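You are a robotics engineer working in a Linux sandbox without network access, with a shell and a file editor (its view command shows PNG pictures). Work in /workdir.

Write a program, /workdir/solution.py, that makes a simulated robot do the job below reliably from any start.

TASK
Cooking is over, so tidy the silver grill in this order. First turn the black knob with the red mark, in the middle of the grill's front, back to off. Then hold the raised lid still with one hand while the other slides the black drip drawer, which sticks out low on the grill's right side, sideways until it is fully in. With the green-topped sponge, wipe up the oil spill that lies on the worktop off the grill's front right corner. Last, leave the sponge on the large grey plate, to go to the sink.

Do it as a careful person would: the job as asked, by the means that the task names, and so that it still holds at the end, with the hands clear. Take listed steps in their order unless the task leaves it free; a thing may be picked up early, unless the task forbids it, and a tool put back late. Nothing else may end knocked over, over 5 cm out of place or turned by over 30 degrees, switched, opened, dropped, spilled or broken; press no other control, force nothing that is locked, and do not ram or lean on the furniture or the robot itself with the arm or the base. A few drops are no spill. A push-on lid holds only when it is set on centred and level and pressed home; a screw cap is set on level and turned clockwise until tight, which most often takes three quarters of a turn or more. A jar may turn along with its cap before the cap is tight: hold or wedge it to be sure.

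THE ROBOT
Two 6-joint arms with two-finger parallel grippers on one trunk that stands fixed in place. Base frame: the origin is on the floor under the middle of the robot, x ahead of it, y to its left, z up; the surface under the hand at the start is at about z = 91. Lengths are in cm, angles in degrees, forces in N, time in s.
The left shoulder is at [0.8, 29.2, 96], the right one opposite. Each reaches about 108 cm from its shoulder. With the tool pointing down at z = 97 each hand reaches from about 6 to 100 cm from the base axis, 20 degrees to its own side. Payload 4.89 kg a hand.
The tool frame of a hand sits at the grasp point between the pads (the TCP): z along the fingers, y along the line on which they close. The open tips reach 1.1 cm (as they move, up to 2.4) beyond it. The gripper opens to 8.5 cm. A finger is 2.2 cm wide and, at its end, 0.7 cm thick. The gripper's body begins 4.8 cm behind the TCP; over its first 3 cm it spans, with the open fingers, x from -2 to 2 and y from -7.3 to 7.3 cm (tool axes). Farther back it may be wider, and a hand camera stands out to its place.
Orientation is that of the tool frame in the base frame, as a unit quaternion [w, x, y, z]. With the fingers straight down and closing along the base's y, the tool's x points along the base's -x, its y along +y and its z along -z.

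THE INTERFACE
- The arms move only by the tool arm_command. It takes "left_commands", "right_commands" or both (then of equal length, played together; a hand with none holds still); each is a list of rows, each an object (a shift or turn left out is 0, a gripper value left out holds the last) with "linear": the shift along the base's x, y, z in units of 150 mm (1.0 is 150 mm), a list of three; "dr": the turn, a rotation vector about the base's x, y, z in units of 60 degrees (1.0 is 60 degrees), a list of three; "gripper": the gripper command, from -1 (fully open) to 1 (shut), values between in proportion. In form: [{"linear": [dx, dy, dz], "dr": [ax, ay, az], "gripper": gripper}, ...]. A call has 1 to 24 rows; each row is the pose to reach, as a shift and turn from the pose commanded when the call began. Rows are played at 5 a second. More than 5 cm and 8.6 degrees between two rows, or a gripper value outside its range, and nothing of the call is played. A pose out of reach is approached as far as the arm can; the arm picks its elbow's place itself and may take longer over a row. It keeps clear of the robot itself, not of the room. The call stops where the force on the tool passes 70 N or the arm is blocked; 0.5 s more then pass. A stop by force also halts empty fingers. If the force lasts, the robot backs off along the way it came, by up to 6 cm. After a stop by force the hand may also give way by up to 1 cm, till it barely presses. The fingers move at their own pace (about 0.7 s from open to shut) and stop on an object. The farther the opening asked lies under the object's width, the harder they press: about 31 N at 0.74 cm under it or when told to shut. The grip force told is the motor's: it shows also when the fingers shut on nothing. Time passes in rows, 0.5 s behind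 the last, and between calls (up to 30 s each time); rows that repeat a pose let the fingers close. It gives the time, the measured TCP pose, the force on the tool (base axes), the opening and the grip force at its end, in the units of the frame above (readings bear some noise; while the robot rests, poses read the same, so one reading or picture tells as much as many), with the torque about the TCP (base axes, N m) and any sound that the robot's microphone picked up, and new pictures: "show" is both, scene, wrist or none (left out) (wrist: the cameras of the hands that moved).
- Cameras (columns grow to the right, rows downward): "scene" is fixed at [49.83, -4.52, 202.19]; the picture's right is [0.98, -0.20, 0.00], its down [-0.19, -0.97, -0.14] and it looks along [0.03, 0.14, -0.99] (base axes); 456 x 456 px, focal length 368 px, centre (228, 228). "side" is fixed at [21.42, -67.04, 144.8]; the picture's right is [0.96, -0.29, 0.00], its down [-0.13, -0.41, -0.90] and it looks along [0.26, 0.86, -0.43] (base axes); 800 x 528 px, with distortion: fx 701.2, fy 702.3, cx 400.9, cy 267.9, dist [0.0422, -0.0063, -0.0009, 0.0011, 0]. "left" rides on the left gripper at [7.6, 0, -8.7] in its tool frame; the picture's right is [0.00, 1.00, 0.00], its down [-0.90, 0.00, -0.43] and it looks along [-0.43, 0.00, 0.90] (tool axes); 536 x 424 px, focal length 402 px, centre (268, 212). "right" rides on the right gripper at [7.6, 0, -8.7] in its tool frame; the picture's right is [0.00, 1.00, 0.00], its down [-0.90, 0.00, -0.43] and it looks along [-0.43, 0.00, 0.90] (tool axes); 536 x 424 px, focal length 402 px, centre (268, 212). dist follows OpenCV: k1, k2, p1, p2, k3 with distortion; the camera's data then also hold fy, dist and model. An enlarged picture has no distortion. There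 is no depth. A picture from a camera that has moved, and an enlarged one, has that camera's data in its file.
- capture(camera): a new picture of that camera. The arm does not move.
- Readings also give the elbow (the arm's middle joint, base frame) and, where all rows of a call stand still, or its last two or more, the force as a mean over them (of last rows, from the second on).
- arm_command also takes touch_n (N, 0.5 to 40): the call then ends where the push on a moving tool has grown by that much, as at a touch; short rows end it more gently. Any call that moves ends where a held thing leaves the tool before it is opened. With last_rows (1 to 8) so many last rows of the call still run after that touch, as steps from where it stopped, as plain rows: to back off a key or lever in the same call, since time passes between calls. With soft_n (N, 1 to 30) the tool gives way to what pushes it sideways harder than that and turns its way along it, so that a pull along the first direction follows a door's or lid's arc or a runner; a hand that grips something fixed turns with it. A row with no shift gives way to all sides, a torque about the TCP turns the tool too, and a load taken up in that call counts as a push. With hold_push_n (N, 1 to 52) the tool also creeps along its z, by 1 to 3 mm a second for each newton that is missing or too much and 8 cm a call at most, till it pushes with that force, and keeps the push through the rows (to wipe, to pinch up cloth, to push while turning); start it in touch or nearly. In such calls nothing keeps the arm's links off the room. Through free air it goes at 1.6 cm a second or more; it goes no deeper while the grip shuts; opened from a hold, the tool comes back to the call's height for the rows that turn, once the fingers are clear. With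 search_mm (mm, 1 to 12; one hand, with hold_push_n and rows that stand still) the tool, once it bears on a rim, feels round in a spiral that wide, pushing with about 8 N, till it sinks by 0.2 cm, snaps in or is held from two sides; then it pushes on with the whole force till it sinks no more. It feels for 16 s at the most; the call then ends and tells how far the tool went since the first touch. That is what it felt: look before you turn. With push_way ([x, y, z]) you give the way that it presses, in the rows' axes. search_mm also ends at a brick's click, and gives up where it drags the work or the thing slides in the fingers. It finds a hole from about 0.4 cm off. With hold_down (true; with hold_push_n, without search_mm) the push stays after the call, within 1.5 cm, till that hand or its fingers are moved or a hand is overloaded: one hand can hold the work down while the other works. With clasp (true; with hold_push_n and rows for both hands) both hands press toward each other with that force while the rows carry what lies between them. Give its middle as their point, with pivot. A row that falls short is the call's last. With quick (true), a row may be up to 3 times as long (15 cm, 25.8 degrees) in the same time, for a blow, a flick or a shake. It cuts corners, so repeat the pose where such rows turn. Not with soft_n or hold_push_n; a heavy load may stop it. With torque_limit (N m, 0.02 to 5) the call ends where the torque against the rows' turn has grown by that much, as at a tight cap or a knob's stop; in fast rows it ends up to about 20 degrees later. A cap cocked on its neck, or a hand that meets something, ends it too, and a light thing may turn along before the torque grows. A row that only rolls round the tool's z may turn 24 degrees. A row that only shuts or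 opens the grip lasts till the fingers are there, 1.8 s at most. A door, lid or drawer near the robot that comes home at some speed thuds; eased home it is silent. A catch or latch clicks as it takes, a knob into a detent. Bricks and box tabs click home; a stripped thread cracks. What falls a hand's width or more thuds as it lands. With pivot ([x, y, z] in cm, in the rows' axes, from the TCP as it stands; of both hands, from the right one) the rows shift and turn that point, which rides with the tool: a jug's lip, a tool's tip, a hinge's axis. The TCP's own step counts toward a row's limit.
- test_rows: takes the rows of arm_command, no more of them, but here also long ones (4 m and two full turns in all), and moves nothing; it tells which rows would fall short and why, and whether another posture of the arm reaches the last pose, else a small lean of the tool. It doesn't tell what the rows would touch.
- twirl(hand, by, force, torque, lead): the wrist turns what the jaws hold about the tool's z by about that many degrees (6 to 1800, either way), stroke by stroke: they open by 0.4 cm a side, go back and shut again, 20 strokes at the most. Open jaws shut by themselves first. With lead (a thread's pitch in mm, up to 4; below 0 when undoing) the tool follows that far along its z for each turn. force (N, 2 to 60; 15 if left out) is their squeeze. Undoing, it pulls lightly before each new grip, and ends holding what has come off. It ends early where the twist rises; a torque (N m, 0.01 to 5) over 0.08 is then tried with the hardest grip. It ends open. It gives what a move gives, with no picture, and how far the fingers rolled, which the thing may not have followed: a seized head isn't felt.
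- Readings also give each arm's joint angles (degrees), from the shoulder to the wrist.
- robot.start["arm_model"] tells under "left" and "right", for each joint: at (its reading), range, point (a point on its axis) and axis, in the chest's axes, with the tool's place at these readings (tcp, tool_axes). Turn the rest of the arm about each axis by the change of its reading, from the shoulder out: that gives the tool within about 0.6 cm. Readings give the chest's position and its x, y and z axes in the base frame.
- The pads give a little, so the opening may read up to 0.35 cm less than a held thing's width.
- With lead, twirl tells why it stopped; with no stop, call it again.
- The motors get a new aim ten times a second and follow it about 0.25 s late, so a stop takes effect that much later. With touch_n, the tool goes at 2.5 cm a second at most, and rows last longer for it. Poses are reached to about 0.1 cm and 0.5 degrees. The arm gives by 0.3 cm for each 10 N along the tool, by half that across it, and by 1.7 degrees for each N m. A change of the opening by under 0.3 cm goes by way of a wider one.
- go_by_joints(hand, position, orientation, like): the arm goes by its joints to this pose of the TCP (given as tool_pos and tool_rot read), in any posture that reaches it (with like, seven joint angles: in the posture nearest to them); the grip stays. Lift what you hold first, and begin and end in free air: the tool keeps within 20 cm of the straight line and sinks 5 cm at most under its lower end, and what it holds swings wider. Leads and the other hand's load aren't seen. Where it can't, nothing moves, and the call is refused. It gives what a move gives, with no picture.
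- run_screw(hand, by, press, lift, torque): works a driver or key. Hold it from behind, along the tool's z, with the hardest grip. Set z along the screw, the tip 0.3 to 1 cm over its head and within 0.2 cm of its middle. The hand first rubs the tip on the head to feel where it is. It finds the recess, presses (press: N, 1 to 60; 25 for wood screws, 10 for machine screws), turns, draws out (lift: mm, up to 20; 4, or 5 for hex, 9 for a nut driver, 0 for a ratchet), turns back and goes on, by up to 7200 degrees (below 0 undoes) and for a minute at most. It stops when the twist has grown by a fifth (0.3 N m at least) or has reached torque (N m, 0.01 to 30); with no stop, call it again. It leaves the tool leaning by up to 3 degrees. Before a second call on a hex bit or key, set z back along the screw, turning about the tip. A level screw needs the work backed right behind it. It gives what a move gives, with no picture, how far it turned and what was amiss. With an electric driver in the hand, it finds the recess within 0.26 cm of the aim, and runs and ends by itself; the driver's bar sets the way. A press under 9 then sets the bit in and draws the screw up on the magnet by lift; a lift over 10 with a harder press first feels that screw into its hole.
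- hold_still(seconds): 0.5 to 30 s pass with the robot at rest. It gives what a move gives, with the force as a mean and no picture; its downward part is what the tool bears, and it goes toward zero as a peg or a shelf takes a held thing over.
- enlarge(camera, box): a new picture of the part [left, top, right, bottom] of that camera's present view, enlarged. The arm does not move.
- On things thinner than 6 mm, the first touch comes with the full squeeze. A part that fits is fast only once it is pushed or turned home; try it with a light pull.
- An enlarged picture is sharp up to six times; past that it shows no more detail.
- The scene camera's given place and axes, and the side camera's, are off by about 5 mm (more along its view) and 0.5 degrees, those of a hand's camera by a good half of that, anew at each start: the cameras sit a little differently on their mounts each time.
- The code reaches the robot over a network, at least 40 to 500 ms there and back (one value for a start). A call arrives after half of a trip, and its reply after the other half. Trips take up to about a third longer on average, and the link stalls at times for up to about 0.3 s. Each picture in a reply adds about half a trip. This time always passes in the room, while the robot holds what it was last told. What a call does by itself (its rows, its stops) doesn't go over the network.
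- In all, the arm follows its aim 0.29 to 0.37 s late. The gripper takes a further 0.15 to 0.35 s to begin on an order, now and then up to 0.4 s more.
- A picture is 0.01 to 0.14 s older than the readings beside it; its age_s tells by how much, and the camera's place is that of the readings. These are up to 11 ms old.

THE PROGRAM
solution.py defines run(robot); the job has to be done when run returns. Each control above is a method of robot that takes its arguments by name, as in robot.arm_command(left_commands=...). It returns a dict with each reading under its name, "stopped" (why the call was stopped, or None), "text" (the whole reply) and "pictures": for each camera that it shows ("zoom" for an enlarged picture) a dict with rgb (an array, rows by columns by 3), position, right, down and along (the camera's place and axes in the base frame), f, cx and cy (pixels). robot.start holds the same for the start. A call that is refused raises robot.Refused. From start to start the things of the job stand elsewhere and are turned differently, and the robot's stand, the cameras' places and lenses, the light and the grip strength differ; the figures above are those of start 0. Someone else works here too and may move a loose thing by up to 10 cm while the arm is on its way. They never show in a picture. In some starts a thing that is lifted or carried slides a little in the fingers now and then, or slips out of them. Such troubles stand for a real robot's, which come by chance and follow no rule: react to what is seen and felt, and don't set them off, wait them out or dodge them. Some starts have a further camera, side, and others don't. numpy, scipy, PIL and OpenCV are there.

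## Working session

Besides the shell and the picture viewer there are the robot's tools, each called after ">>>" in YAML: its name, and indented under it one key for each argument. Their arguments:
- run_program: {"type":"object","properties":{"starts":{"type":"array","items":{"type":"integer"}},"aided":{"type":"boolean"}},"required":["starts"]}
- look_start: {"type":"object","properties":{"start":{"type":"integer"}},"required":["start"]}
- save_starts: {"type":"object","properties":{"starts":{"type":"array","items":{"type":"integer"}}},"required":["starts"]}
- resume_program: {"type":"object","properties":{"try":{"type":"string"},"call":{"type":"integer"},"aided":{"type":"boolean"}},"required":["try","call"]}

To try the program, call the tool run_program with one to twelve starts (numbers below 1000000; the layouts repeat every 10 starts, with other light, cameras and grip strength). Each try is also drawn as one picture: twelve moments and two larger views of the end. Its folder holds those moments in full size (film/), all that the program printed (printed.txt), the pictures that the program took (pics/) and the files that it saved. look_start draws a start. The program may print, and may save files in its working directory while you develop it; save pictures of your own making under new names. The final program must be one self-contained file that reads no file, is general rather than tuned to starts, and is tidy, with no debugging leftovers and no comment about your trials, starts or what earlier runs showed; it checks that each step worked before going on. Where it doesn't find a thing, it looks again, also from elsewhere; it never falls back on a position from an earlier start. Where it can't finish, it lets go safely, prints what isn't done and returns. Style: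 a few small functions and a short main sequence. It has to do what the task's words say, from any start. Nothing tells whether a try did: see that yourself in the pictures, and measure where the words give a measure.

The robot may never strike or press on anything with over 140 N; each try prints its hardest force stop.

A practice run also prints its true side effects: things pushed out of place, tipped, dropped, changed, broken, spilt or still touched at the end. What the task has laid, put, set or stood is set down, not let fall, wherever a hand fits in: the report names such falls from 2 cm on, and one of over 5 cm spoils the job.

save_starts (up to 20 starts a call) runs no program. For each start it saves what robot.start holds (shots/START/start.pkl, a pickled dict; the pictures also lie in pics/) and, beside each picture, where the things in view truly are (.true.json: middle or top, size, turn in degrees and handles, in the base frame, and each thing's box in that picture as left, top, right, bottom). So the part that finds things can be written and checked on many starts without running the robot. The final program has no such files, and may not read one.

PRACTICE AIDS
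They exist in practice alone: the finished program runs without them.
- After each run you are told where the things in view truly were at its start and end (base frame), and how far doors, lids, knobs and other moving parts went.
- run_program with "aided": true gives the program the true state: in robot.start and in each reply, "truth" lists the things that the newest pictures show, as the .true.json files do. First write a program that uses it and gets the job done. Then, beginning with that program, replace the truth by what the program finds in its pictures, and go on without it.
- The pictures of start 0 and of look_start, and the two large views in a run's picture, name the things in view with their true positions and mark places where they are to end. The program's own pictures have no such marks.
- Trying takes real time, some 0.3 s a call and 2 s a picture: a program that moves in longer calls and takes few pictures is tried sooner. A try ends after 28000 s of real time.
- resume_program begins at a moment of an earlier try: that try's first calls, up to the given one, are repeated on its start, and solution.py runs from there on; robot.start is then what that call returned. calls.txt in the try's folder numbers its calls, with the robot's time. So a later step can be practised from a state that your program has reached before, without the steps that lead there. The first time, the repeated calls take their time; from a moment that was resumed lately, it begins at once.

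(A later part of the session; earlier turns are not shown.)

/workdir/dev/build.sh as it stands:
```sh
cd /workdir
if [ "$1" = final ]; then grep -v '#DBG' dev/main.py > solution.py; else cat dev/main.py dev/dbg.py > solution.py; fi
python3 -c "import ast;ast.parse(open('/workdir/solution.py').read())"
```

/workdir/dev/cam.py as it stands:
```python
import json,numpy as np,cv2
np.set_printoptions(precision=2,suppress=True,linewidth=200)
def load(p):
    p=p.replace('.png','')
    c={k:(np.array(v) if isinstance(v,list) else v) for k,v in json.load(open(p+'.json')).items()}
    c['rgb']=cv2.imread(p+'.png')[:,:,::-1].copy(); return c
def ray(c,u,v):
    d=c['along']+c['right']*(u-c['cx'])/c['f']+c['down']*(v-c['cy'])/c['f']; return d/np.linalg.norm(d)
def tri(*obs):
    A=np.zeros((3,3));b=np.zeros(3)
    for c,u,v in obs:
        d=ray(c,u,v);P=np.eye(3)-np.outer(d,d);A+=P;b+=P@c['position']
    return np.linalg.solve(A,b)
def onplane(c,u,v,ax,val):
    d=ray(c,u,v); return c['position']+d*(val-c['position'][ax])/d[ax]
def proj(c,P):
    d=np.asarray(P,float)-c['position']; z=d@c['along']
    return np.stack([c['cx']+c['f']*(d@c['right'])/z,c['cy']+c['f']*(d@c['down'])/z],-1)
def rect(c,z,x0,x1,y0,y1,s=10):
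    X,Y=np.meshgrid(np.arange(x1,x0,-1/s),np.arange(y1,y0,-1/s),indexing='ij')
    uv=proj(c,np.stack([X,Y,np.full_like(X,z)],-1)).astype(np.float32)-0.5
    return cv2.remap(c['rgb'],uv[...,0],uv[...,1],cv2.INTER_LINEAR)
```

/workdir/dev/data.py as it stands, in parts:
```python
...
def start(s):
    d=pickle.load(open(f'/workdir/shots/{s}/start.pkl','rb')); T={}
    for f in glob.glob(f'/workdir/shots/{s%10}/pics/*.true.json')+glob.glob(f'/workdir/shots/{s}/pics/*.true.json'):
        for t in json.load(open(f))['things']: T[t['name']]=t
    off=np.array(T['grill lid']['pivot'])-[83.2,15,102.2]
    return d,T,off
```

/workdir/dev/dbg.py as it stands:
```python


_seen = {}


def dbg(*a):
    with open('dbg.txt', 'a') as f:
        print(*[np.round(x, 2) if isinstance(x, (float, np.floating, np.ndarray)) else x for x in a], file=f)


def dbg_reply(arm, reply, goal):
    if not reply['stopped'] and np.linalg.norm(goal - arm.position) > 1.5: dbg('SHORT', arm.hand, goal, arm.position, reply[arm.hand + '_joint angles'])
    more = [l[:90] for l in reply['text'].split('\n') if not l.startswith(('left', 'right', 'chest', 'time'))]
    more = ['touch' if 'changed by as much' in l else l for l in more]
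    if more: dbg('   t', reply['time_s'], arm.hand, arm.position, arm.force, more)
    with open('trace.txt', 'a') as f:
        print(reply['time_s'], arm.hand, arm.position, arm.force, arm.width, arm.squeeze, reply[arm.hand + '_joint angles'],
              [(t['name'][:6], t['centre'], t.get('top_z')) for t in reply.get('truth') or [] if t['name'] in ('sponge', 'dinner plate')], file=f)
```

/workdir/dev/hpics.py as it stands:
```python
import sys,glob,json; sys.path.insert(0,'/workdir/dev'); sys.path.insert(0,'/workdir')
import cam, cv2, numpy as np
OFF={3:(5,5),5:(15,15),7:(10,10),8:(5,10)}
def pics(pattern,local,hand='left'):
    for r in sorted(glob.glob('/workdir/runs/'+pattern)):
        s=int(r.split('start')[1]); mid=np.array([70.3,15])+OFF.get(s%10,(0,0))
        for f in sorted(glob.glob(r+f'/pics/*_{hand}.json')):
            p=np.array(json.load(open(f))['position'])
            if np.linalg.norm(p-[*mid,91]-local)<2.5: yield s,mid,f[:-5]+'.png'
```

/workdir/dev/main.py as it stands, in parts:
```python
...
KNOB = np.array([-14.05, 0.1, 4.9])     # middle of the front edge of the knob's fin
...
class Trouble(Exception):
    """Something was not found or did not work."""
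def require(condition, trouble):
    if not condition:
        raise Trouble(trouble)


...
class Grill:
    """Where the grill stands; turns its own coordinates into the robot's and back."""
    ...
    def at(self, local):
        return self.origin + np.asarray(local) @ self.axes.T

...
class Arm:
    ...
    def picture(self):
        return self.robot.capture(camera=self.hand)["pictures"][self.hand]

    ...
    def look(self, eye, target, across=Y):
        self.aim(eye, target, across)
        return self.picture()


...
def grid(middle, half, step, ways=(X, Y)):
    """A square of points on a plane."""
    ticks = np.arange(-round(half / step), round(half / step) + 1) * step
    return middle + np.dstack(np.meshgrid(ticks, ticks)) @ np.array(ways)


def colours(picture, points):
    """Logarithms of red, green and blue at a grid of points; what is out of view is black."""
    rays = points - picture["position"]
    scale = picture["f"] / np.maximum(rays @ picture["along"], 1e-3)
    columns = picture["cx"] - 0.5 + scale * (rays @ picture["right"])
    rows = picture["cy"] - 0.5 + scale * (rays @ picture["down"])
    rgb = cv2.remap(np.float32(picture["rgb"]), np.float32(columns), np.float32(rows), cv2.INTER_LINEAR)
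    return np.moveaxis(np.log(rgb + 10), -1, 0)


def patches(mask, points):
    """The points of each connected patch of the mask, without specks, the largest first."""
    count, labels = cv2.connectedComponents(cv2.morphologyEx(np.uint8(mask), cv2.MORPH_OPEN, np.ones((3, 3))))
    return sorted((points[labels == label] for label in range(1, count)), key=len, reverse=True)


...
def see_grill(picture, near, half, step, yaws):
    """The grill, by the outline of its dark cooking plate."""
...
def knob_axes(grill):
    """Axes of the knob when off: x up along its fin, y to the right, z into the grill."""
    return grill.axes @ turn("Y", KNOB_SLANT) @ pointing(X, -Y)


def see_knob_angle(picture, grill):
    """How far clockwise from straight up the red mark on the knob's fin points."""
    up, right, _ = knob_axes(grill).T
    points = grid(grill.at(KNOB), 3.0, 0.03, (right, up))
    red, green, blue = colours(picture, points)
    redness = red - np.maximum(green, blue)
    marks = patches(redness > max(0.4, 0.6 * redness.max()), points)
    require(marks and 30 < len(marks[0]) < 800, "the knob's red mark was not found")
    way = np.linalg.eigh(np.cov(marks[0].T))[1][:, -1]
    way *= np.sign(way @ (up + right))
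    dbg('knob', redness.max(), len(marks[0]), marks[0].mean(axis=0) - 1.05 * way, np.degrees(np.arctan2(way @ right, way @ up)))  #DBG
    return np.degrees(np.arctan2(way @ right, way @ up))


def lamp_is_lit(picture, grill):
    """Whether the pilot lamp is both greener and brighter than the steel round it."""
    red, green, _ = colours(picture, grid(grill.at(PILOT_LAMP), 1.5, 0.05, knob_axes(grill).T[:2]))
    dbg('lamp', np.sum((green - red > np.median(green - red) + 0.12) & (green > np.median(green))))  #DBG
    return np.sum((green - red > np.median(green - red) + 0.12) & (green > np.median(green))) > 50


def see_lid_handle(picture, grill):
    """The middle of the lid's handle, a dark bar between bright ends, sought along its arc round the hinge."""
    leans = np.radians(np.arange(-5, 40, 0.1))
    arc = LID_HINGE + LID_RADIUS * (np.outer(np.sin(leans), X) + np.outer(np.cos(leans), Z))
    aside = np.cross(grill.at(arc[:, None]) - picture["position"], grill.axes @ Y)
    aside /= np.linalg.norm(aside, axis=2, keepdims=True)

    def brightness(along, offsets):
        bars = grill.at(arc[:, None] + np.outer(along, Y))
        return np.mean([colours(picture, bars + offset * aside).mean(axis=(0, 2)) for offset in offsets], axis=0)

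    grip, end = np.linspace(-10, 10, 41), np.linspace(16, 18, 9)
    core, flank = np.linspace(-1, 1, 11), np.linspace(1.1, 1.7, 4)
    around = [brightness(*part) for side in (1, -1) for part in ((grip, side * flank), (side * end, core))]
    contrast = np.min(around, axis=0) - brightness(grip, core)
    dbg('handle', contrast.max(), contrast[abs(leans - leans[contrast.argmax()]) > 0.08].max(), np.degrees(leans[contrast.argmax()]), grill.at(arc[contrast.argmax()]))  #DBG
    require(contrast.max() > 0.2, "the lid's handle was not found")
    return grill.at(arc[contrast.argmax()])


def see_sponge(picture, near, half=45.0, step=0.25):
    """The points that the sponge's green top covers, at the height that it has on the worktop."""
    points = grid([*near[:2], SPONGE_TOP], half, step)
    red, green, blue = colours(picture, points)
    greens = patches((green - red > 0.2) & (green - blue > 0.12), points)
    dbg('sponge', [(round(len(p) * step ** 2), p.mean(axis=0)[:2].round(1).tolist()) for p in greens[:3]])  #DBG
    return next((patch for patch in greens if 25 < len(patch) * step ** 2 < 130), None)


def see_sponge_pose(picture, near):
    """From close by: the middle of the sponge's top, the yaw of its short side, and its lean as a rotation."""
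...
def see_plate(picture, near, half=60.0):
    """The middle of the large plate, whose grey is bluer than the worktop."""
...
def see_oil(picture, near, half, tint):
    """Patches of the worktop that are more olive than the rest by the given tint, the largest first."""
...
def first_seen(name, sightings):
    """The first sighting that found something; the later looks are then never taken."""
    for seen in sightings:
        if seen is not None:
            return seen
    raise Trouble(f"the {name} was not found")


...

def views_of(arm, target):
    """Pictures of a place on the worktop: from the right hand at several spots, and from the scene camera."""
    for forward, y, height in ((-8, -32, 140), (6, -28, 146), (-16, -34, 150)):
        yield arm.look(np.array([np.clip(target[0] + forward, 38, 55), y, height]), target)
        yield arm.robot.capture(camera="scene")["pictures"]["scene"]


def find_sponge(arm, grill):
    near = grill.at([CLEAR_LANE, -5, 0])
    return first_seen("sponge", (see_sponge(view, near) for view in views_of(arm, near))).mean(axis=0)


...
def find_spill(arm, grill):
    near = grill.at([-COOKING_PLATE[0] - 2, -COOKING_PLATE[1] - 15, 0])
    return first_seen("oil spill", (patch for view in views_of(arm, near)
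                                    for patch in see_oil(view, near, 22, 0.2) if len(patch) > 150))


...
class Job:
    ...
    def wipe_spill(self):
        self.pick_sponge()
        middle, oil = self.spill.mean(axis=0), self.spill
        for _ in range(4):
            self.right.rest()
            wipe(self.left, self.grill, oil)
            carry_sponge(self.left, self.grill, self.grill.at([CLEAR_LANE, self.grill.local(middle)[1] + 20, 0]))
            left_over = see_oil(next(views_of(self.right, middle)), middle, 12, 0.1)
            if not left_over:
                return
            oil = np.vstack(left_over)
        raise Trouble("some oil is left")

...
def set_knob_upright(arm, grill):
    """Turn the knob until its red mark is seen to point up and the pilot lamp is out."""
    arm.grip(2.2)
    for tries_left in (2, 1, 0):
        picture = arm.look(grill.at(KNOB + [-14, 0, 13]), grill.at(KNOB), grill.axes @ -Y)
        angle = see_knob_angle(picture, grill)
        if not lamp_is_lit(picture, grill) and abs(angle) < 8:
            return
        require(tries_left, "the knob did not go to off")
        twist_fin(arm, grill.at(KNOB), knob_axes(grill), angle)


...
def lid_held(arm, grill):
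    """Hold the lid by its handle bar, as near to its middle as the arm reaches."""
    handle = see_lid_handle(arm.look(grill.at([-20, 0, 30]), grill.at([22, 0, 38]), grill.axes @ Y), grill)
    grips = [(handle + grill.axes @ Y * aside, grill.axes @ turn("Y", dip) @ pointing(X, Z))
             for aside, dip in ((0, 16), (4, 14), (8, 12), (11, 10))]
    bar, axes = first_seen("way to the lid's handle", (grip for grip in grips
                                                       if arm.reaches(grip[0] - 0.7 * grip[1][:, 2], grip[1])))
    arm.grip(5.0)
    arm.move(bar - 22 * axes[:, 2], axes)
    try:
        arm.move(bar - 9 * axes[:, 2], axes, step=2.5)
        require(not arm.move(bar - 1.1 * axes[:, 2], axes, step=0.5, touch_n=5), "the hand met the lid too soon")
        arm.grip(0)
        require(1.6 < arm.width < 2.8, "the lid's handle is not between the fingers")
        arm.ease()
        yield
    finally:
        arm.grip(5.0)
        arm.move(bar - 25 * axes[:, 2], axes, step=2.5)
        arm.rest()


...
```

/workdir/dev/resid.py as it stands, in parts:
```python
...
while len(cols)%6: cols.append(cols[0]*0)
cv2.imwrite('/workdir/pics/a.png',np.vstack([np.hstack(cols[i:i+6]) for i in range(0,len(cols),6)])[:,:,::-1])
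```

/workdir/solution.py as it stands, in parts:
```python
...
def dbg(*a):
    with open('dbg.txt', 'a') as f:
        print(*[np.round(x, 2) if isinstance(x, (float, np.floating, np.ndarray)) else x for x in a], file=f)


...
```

```bash
cd /workdir; cat > dev/expo.py <<'E'
import glob, sys, re, numpy as np, cv2
seen={}
for d in sorted(glob.glob('shots/*/pics'))+sorted(glob.glob('runs/*/pics')):
    s=int(re.findall(r'(\d+)/pics',d)[0])
    for c in ('left','right','scene','side'):
        f=glob.glob(f'{d}/000_{c}.png')
        if f and (s,c) not in seen:
            a=cv2.imread(f[0])[:,:,::-1].astype(np.float32); g=a.mean(2); L=np.log(a+10); lit=g>=np.percentile(g,50)
            hp=g-cv2.GaussianBlur(g,(0,0),1); mp=cv2.GaussianBlur(g,(0,0),1)-cv2.GaussianBlur(g,(0,0),3)
            seen[s,c]=[np.percentile(g,75),np.median((L[...,1]-L[...,0])[lit]),np.median((L[...,1]-L[...,2])[lit]),np.median(abs(hp)),hp.std()/mp.std()]
for c in ('left','right','scene','side'):
    K=[k for k in seen if k[1]==c]; v=np.array([seen[k] for k in K]); m=np.median(v,0); sd=1.48*np.median(abs(v-m),0)
    print(c,len(v),m.round(2),sd.round(3))
    for k,x in zip(K,v):
        if (abs(x-m)>3.5*sd).any(): print('   ',k,x.round(2),((x-m)/sd).round(1))
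E
python3 dev/expo.py
```

```text
left 171 [ 1.6633e+02 -7.0000e-02  1.6000e-01  7.0000e-01  6.5000e-01] [13.813  0.027  0.025  0.094  0.212]
    (10, 'left') [139.33  -0.18   0.2    0.67   0.69] [-2.  -3.8  1.9 -0.4  0.2]
    (19, 'left') [ 2.18e+02 -1.10e-01  1.50e-01  8.60e-01  7.50e-01] [ 3.7 -1.4 -0.2  1.7  0.5]
    (204821, 'left') [ 2.3167e+02 -3.0000e-02  1.3000e-01  9.8000e-01  9.9000e-01] [ 4.7  1.8 -1.1  3.   1.6]
    (3304, 'left') [255.     0.     0.     0.84   0.72] [ 6.4  2.8 -6.3  1.5  0.3]
    (66, 'left') [143.    -0.21   0.22   0.64   0.53] [-1.7 -4.9  2.7 -0.7 -0.6]
right 171 [ 1.6167e+02 -8.0000e-02  1.6000e-01  5.6000e-01  6.7000e-01] [17.267  0.026  0.027  0.057  0.21 ]
    (204821, 'right') [1.7933e+02 1.0000e-02 1.0000e-01 6.7000e-01 8.1000e-01] [ 1.   3.6 -2.3  2.1  0.7]
    (76, 'right') [156.    -0.17   0.24   0.53   0.42] [-0.3 -3.5  2.6 -0.4 -1.2]
    (51238, 'right') [1.8867e+02 8.0000e-02 4.0000e-02 5.5000e-01 6.1000e-01] [ 1.6  6.3 -4.6 -0.1 -0.3]
scene 171 [ 1.6267e+02 -8.0000e-02  1.6000e-01  9.6000e-01  9.9000e-01] [15.293  0.026  0.026  0.108  0.249]
    (18, 'scene') [1.6733e+02 1.0000e-02 1.0000e-01 9.3000e-01 7.0000e-01] [ 0.3  3.5 -2.6 -0.2 -1.2]
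    (4907, 'scene') [168.    -0.18   0.2    1.04   1.07] [ 0.3 -3.7  1.5  0.8  0.3]
    (97, 'scene') [156.67  -0.26   0.26   0.79   0.87] [-0.4 -6.6  3.8 -1.5 -0.5]
    (4571, 'scene') [ 1.66e+02 -1.10e-01  7.00e-02  8.80e-01  8.60e-01] [ 0.2 -1.  -3.7 -0.7 -0.5]
side 171 [ 1.5567e+02 -8.0000e-02  1.6000e-01  6.5000e-01  7.8000e-01] [15.787  0.025  0.025  0.056  0.166]
    (40673, 'side') [ 1.59e+02 -1.00e-02  5.00e-02  6.70e-01  6.20e-01] [ 0.2  2.9 -4.2  0.2 -1. ]
    (41, 'side') [ 9.633e+01 -5.000e-02  1.700e-01  5.600e-01  9.400e-01] [-3.8  1.   0.3 -1.8  1. ]
    (653775, 'side') [188.    -0.22   0.24   0.65   0.61] [ 2.  -5.9  3.4 -0.  -1. ]
    (6785, 'side') [ 1.9467e+02 -1.7000e-01  2.2000e-01  6.3000e-01  6.7000e-01] [ 2.5 -3.9  2.4 -0.4 -0.7]
    (98, 'side') [2.47e+02 0.00e+00 7.00e-02 6.40e-01 8.00e-01] [ 5.8  3.1 -3.6 -0.3  0.1]
    (877, 'side') [1.58e+02 1.00e-02 7.00e-02 6.50e-01 9.10e-01] [ 0.1  3.5 -3.6 -0.1  0.8]
```

```bash
cd /workdir; cp dev/main.py dev/main_018.py; python3 - <<'E'
p='/workdir/dev/main.py'; s=open(p).read()
def rep(a,b):
    global s
    assert s.count(a)==1,a
    s=s.replace(a,b)
rep('''def colours(picture, points):
    """Logarithms of red, green and blue at a grid of points; what is out of view is black."""
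''','''def usual_colour(picture):
    """Red, green and blue of the picture's bright parts, which are mostly worktop or steel."""
    return np.percentile(picture["rgb"][::4, ::4], 80, axis=(0, 1))


def washed_out(picture):
    return usual_colour(picture).max() > 250


def colours(picture, points):
    """Logarithms of red, green and blue over the usual colour, at a grid of points; out of view is black."""
''')
rep('''    return np.moveaxis(np.log(rgb + 10), -1, 0)''','''    return np.moveaxis(np.log((rgb + 10) / np.float32(usual_colour(picture) + 10)), -1, 0)''')
rep('''    greens = patches((green - red > 0.2) & (green - blue > 0.12), points)
''','''    paled = washed_out(picture) & (green > -0.1)
    greens = patches((green - red > np.where(paled, 0.03, 0.25)) & (green - blue > 0.08), points)
''')
open(p,'w').write(s)
E
sh dev/build.sh; cat > dev/stress.py <<'E'
import sys; sys.path[:0]=['/workdir/dev','/workdir']
import glob,json,numpy as np,cam,cv2
from multiprocessing import Pool
from hpics import OFF
import solution as S
cv2.setNumThreads(1)
S.dbg=lambda *a:None
def alter(c,gain=1,gr=0,gb=0,blur=0,noise=0):
    c=dict(c); a=c['rgb'].astype(np.float32)*gain*np.exp(np.float32([-gr,0,-gb]))
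    if blur: a=cv2.GaussianBlur(a,(0,0),blur)
    if noise: a=a+cv2.GaussianBlur(np.random.randn(*a.shape),(0,0),.5)*noise*1.5
    c['rgb']=np.clip(a,0,255).astype(np.uint8); return c
V={'same':{},'g.35':dict(gain=.35,noise=1),'g.6':dict(gain=.6),'g1.4':dict(gain=1.4),'g1.8':dict(gain=1.8),'g2.5':dict(gain=2.5),'g3.2':dict(gain=3.2),
   'warm':dict(gr=-.2,gb=.14),'cold':dict(gr=.2,gb=-.14),'green':dict(gr=.1,gb=.1),'pink':dict(gr=-.1,gb=-.1),'b1.5':dict(blur=1.5),'b2.5':dict(blur=2.5),'n4':dict(noise=4),'n8':dict(noise=8)}
def aimed(r,hand,P,tol=12):
    out=[]
    for f in sorted(glob.glob(r+f'/pics/*_{hand}.json'))[1:]:
        c={k:np.array(v) for k,v in json.load(open(f)).items()}; uv=cam.proj(c,P)
        if np.hypot(uv[0]-268,uv[1]-212)<tol: out.append(cam.load(f[:-5]))
    return out
def safe(f,*a):
    try: return f(*a)
    except (S.Trouble,TypeError,AttributeError,IndexError): return np.nan
def work(r):
    s=int(r.split('start')[1]); off=np.array([*OFF.get(s%10,(0,0)),0]); g=S.Grill(np.array([70.3,15,0])+off,0); out={}
    def test(name,c,f,ref=None):
        if sys.argv[1:] and not any(name.startswith(a) for a in sys.argv[1:]): return
        ref=safe(f,c) if ref is None else ref
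        out[name]=[np.linalg.norm(safe(f,alter(c,**v))-ref) for v in V.values()]
    L=[cam.load(f[:-5]) for f in sorted(glob.glob(r+'/pics/*_left.json'))[-2:]]
    near=g.at([S.CLEAR_LANE,-5,0]); A=aimed(r,'right',near,5)
    test('sponge far',A[0],lambda c:S.see_sponge(c,near).mean(0)); test('sponge plate',A[-1],lambda c:S.see_sponge(c,near).mean(0))
    sp=S.see_sponge(A[-2],near).mean(0)
    for n,c in zip(('pose30','pose8'),L):
        def f(c):
            t,y,l=S.see_sponge_pose(c,sp); return np.array([*t,*(3*l[:2,2]),*(2*np.array([np.cos(y/28.65),np.sin(y/28.65)]))])
        test(n,c,f)
    K=aimed(r,'left',g.at(S.KNOB),20)
    test('knob on',K[0],lambda c:S.see_knob_angle(c,g)); test('knob off',K[1],lambda c:S.see_knob_angle(c,g))
    test('lamp on',K[0],lambda c:1.*S.lamp_is_lit(c,g),1); test('lamp off',K[1],lambda c:1.*S.lamp_is_lit(c,g),0)
    test('handle',aimed(r,'left',g.at([22,0,38]))[0],lambda c:S.see_lid_handle(c,g))
    t=g.at([0,0,9.75]); Gs=[c for c in aimed(r,'left',t,15) if abs(c['right'][0])>.7]
    test('grill',Gs[0],lambda c:S.see_grill(c,t,24,.15,np.arange(-1,1.1,.5)).origin)
    test('grill far',aimed(r,'left',[75,20,100],6)[0],lambda c:S.see_grill(c,[75,20],50,.5,np.arange(-40,41,8)).origin)
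    n=g.at([-33,15,0]); P=aimed(r,'right',n,5)
    test('plate',P[0],lambda c:S.see_plate(c,n)+0); test('plate hand',P[-2],lambda c:S.see_plate(c,n)+0)
    n2=g.at([-13.45,-30.1,0]); m=np.array([57.9,-18.9,91])+off
    test('oil',aimed(r,'right',n2,8)[0],lambda c:35 if S.washed_out(c) else len(S.see_oil(c,n2,22,.2)[0])*.04)
    test('resid',aimed(r,'right',m)[-1],lambda c:0 if S.washed_out(c) else sum(map(len,S.see_oil(c,m,12,.1)))*.04,0)
    return out
if __name__=='__main__':
    R=[r for r in sorted(glob.glob('/workdir/runs/018_*')) if '3304' not in r and '51238' not in r]
    res=Pool(4).map(work,R)
    print(' '*12,*['%7s'%k for k in V])
    for n in res[0]:
        a=np.array([r[n] for r in res]); print('%12s'%n,*['%7s'%('%.1f'%np.nanmax([0,*c])+('/%d'%np.isnan(c).sum() if np.isnan(c).any() else '')) for c in a.T])
E
nproc; time OMP_NUM_THREADS=1 python3 dev/stress.py
```

```text
2
                same    g.35     g.6    g1.4    g1.8    g2.5    g3.2    warm    cold   green    pink    b1.5    b2.5      n4      n8
  sponge far     0.0     0.1     0.1     0.0     0.1     0.1     0.1     0.0     0.1     0.0     0.0     0.0     0.1     0.1     0.6
sponge plate     0.0     0.2     0.1     0.1     0.2     0.2     0.4     0.1     0.0     0.0     0.0     0.1     0.2     0.2   0.8/2
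      pose30     0.0     0.1     0.0     0.2     0.2     0.1     1.1     0.9     0.0     0.0     0.8     0.2     0.3     0.1     0.1
       pose8     0.0     0.0     0.0     0.1     0.1     0.0   1.5/1     0.2     0.0     0.0     0.0     0.1     0.1     0.0     0.2
     knob on     0.0     1.1     0.7     1.1     1.4     1.8   2.1/1     1.0     0.3     0.4     0.2     2.9     5.2     2.2     3.1
    knob off     0.0   3.1/4   0.9/1     1.8     2.9     3.4   2.9/1   0.3/1     1.8     0.3     1.4   2.2/6  0.0/10   2.8/3  15.3/8
     lamp on     0.0     0.0     0.0     1.0     1.0     1.0     1.0     0.0     0.0     0.0     0.0     0.0     0.0     0.0     0.0
    lamp off     0.0     0.0     0.0     0.0     0.0     0.0     0.0     0.0     0.0     0.0     0.0     0.0     0.0     0.0     0.0
      handle     0.0     0.1     0.0     0.0     0.0     1.1     1.5     0.0     0.0     0.0     0.0     0.1     0.1     0.0     0.1
       grill     0.0     0.0     0.1     0.0     0.1     0.3     0.3     0.0     0.0     0.0     0.0     0.2     0.2     0.0     0.2
   grill far     0.0     0.5     0.0     0.0     0.5     0.5     0.5     0.5     0.7     0.0     0.0     0.5     0.7     0.7     0.5
       plate     0.0     0.4     0.4   0.8/1   0.9/4   0.6/4   0.6/9     0.4     0.4     0.4     0.4     0.4     0.8     0.4     0.4
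  plate hand     0.0     0.4     0.4   0.9/1   0.6/4   0.6/5   0.0/8     0.8     0.0     0.0     0.4     0.4     0.6     0.4     0.6
         oil     0.0    10.8     1.5     4.0     4.0     4.0     4.0     4.0     3.9     2.7     1.2     1.4     2.8    17.0    20.6
       resid     0.0     0.0     0.0     0.0     0.0     0.0     0.0     0.0     0.0     0.0     0.0     0.0     0.0     0.0     0.6
real	0m42.694s
user	1m20.728s
sys	0m2.984s
```

```bash
cd /workdir; cat > /tmp/k.py <<'E'
import sys; sys.path[:0]=['/workdir/dev','/workdir']
from stress import *
cols=[]
for r in ['018_start782','018_start4571','018_start3304','018_start1230','014_start29','014_start10']:
    r='/workdir/runs/'+r
    s=int(r.split('start')[1]); off=np.array([*OFF.get(s%10,(0,0)),0]); g=S.Grill(np.array([70.3,15,0])+off,0)
    K=aimed(r,'left',g.at(S.KNOB),30); up,right,_=S.knob_axes(g).T; pts=S.grid(g.at(S.KNOB),3,0.03,(right,-up)); ims=[]
    for c in K[:2]:
        R,G,B=S.colours(c,pts); ims.append(np.clip(np.exp(np.dstack([R,G,B]))*250,0,255)); ims.append(np.repeat(np.clip(60+(R-np.maximum(G,B))*250,0,255)[...,None],3,2))
    cols.append(np.vstack(ims))
cv2.imwrite('pics/a.png',np.hstack(cols)[:,:,::-1].astype(np.uint8))
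E
python3 /tmp/k.py
```

```text
(no output)
```

View /workdir/pics/a.png

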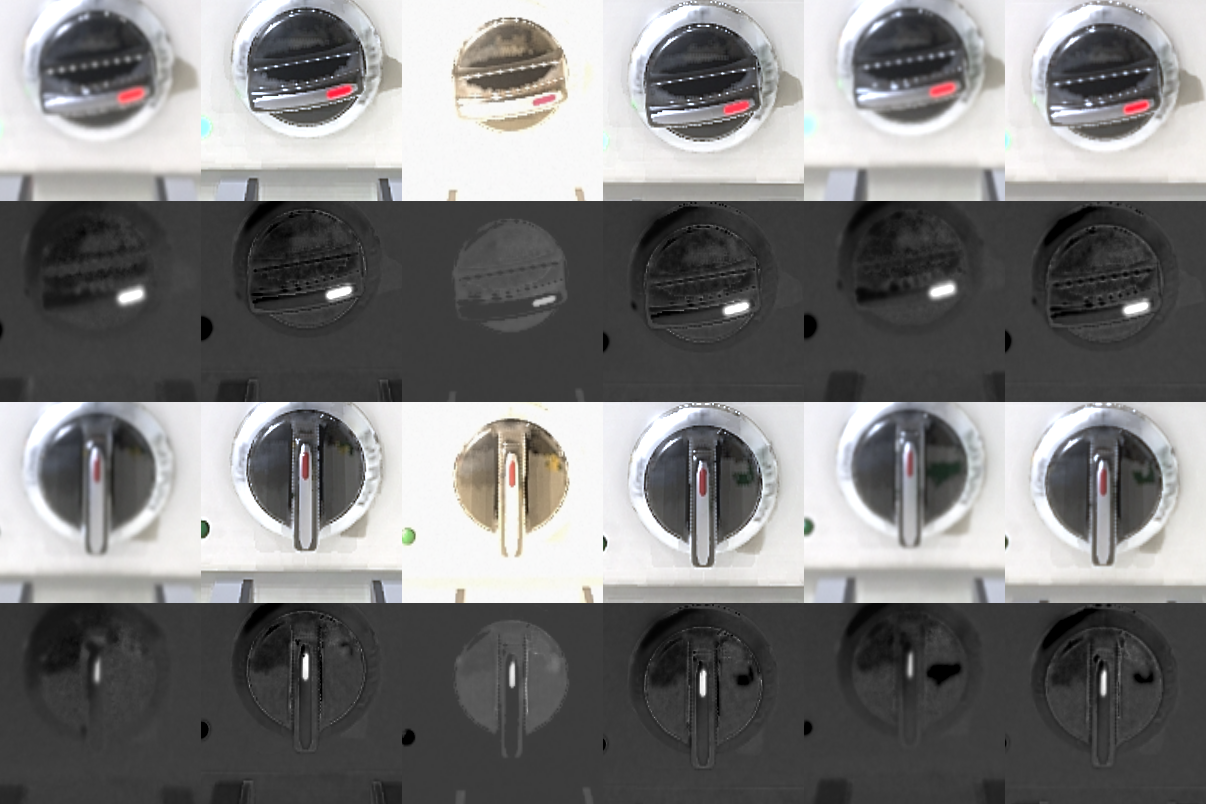

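```bash
cd /workdir; python3 - <<'E'
p='/workdir/dev/main.py'; s=open(p).read()
def rep(a,b):
    global s
    assert s.count(a)==1,a
    s=s.replace(a,b)
rep('''    redness = red - np.maximum(green, blue)
    marks = patches(redness > max(0.4, 0.6 * redness.max()), points)
    require(marks and 30 < len(marks[0]) < 800, "the knob's red mark was not found")
''','''    redness = cv2.GaussianBlur(red - np.maximum(green, blue), (0, 0), 2)
    marks = patches(redness > max(0.15, 0.6 * redness.max()), points)
    if not (marks and 40 < len(marks[0]) < 800):
        return None
''')
rep('''    require(contrast.max() > 0.2, "the lid's handle was not found")
    return grill.at(arc[contrast.argmax()])
''','''    return grill.at(arc[contrast.argmax()]) if contrast.max() > 0.2 else None
''')
rep('''def views_of(arm, target):''','''def read_knob(arm, grill):
    """The knob's angle and whether the pilot lamp is lit, from the first spot that shows the red mark."""
    for aside in (0, 4, -4):
        picture = arm.look(grill.at(KNOB + [-14, aside, 13]), grill.at(KNOB), grill.axes @ -Y)
        angle = see_knob_angle(picture, grill)
        if angle is not None:
            return angle, lamp_is_lit(picture, grill)
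    raise Trouble("the knob's red mark was not found")


def find_lid_handle(arm, grill):
    views = (arm.look(eye, grill.at([22, 0, 38]), grill.axes @ Y)
             for eye in grill.at([[-20, 0, 30], [-20, 5, 35], [-22, -3, 26]]))
    return first_seen("lid's handle", (see_lid_handle(view, grill) for view in views))


def views_of(arm, target):''')
rep('''def find_sponge(arm, grill):''','''def clear_views_of(arm, target):
    return (view for view in views_of(arm, target) if not washed_out(view))


def find_sponge(arm, grill):''')
rep('''(patch for view in views_of(arm, near)
''','''(patch for view in clear_views_of(arm, near)
''')
rep('''            left_over = see_oil(next(views_of(self.right, middle)), middle, 12, 0.1)
''','''            left_over = see_oil(first_seen("wiped place", clear_views_of(self.right, middle)), middle, 12, 0.1)
''')
rep('''        picture = arm.look(grill.at(KNOB + [-14, 0, 13]), grill.at(KNOB), grill.axes @ -Y)
        angle = see_knob_angle(picture, grill)
        if not lamp_is_lit(picture, grill) and abs(angle) < 8:
''','''        angle, lit = read_knob(arm, grill)
        if not lit and abs(angle) < 8:
''')
rep('''see_lid_handle(arm.look(grill.at([-20, 0, 30]), grill.at([22, 0, 38]), grill.axes @ Y), grill)
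''','''find_lid_handle(arm, grill)
''')
open(p,'w').write(s)
E
sh dev/build.sh; sed -i 's/S.see_knob_angle(c,g))/S.see_knob_angle(c,g)+0)/g; s/S.see_lid_handle(c,g))/S.see_lid_handle(c,g)+0)/' dev/stress.py; OMP_NUM_THREADS=1 python3 dev/stress.py knob handle pose; cat > /tmp/t.py <<'E'
import sys; sys.path[:0]=['/workdir/dev','/workdir']
from stress import *
S.dbg=print
g=S.Grill(np.array([70.85,15,0]),0)
for n in (107,119,130,141,144,155):
    S.see_sponge_pose(cam.load(f'runs/018_start3304/pics/{n}_left'),np.array([39.5,2.3,94.2]))
for n in ('026','046'): S.see_knob_angle(cam.load(f'runs/018_start3304/pics/{n}_left'),g)
E
python3 /tmp/t.py; grep '^pose' runs/014_start24/dbg.txt
```

```text
                same    g.35     g.6    g1.4    g1.8    g2.5    g3.2    warm    cold   green    pink    b1.5    b2.5      n4      n8
      pose30     0.0     0.1     0.0     0.2     0.2     0.1     1.1     0.9     0.0     0.0     0.8     0.2     0.3     0.0     0.3
       pose8     0.0     0.1     0.0     0.1     0.1     0.0   1.5/1     0.2     0.0     0.0     0.0     0.1     0.1     0.0     0.6
     knob on     0.0     1.3     0.4     2.0     1.6     1.8     1.4     2.1     0.3     0.3     0.3     2.7     6.2     1.1     2.3
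    knob off     0.0     2.8     1.3     0.6     3.1     2.6     1.7     1.2     0.8     0.6     1.4     2.3   3.6/2     2.5     5.0
      handle     0.0     0.1     0.0     0.0     0.0     1.1     1.5     0.0     0.0     0.0     0.0     0.1     0.1     0.1     0.1
sponge [(55, [39.7, 2.8])]
pose [ 39.52   2.73  94.09 -27.1    0.38  -1.12] 0.033566603384663926
sponge [(55, [39.7, 2.8])]
pose [ 39.57   2.76  94.01 152.55  -0.48  -2.35] 0.023711269687735292
sponge [(46, [39.8, 2.9]), (0, [43.2, 3.3]), (0, [36.1, -0.5])]
pose [ 40.13   2.94  93.87 151.06  -6.18   8.17] 0.8165560520434687
sponge [(59, [39.5, 2.8])]
pose [ 39.5    2.83  94.12 152.36  -2.62  -3.69] 0.008830282630707235
sponge [(57, [39.2, 2.7])]
pose [ 39.15   2.69  94.14 -26.17  -0.25  -1.1 ] 0.011998243438966856
sponge [(58, [39.5, 2.8])]
pose [ 39.52   2.78  94.08 152.79  -1.38  -2.98] 0.011205314750673318
knob 0.4298359 126 [56.67 14.82 95.19] 73.89838197596099
knob 0.5454532 101 [56.69 14.81 95.29] 0.6654126468395866
```

```bash
cd /workdir; cat > /tmp/t.py <<'E'
import sys; sys.path[:0]=['/workdir/dev','/workdir']
from stress import *
cols=[]
for n in (107,119,130,141,144,155):
    c=cam.load(f'runs/018_start3304/pics/{n}_left'); print(n,S.usual_colour(c))
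    R,G,B=S.colours(c,S.grid([39.5,2.3,94.2],10,.08))
    g=lambda t:np.repeat(np.clip(100+t*600,0,255)[...,None],3,2)
    cols.append(np.vstack([np.clip(np.exp(np.dstack([R,G,B]))*250,0,255),g(G-R),g(G-B)]))
cv2.imwrite('pics/a.png',np.hstack(cols)[:,:,::-1].astype(np.uint8))
E
python3 /tmp/t.py
```

```text
107 [255. 255. 255.]
119 [255. 255. 255.]
130 [255. 255. 255.]
141 [255. 255. 255.]
144 [255. 255. 255.]
155 [255. 255. 255.]
```

View /workdir/pics/a.png

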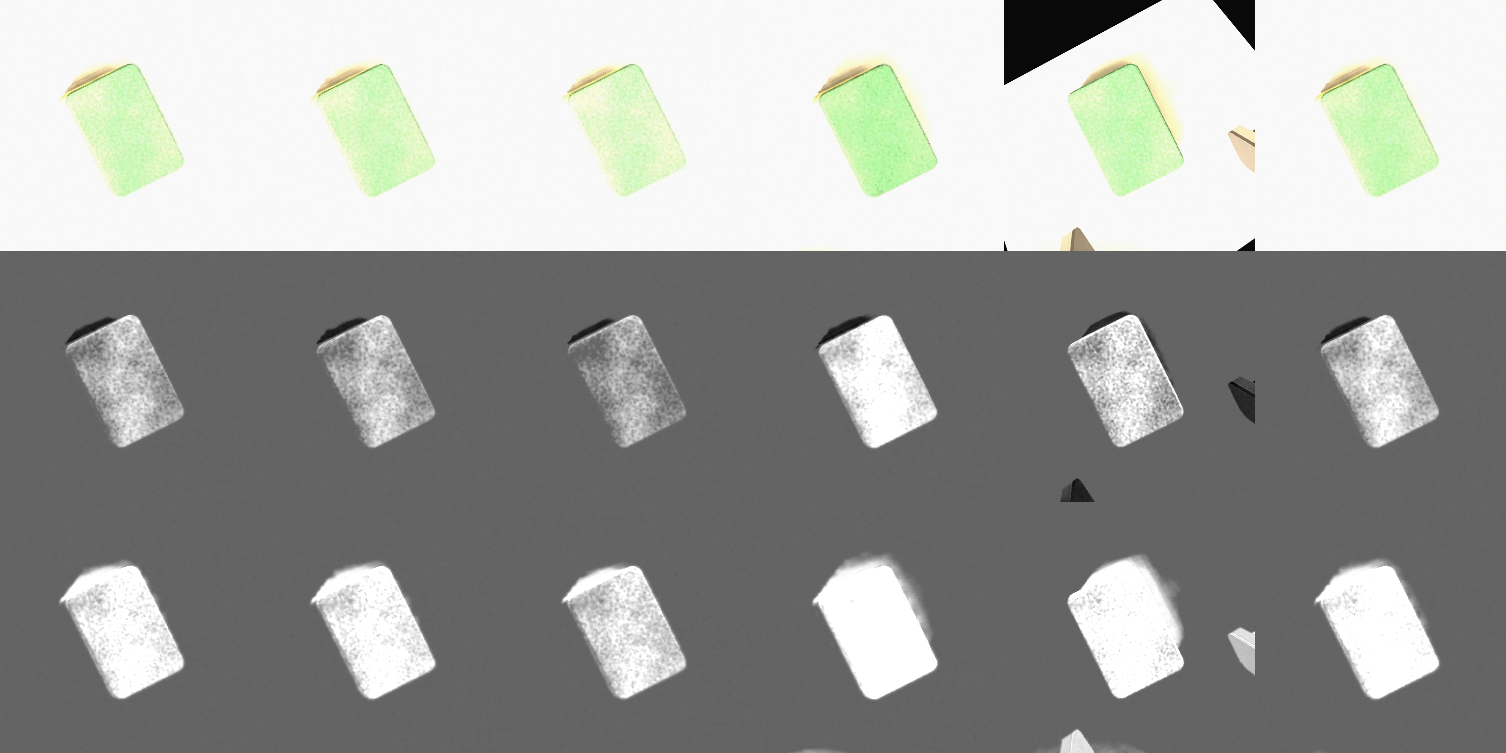

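```bash
cd /workdir; sed -i 's/np.where(paled, 0.03, 0.25)/np.where(paled, 0.015, 0.25)/' dev/main.py; cat > dev/camfaults.py <<'E'

_SP = [(43.0, 6.4), (34.2, 1.5), (34.4, 2.2), (45.0, 5.7), (39.4, 2.4), (53.5, 18.9), (36.7, 1.8), (47.1, 12.6), (51.6, 18.0), (45.2, 8.3)]
_run, _knob, _handle = run, see_knob_angle, see_lid_handle
SCEN = {0: dict(right=(3.2, 0, 0)), 1: dict(right=(1.6, 0, 0)), 5: dict(right=(2.2, 0, 0)), 7: dict(right=(1.8, 0, 0), blank=2),
        8: dict(left=(1, -.2, .14), right=(1, -.2, .14), blank=1), 9: dict(left=(.4, 0, 0), right=(.4, 0, 0), blank=2),
        3: dict(left=(2, .15, -.1), right=(1.25, 0, 0)), 4: {}, 2: dict(blank=1), 6: dict(right=(3.2, 0, 0))}
F = {'knob': 0, 'handle': 0}


def see_knob_angle(*a):
    F['knob'] += 1
    return _knob(*a) if F['knob'] % (F['s'].get('blank', 0) + 1) == 0 else None


def see_lid_handle(*a):
    F['handle'] += 1
    return _handle(*a) if F['handle'] % (F['s'].get('blank', 0) + 1) == 0 else None


class _Robot:
    def __init__(self, robot): self._r = robot
    def __getattr__(self, n): return getattr(self._r, n)
    def capture(self, camera):
        reply = self._r.capture(camera=camera); p = reply['pictures'][camera]
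        gain, gr, gb = F['s'].get(camera, (1, 0, 0))
        p['rgb'] = np.uint8(np.clip(p['rgb'] * (gain * np.exp([-gr, 0, -gb])), 0, 255))
        dbg('capture', camera, washed_out(p))
        return reply


def run(robot):
    T = {t['name']: np.array(t['centre']) for t in robot.start['truth']}
    lay = int(np.argmin(np.linalg.norm(np.array(_SP) - T['sponge'][:2], axis=1)))
    F['s'] = SCEN[lay]
    print(lay, F['s'])
    _run(_Robot(robot))
E
sh dev/build.sh; cat dev/camfaults.py >> solution.py
```

```text
(no output)
```

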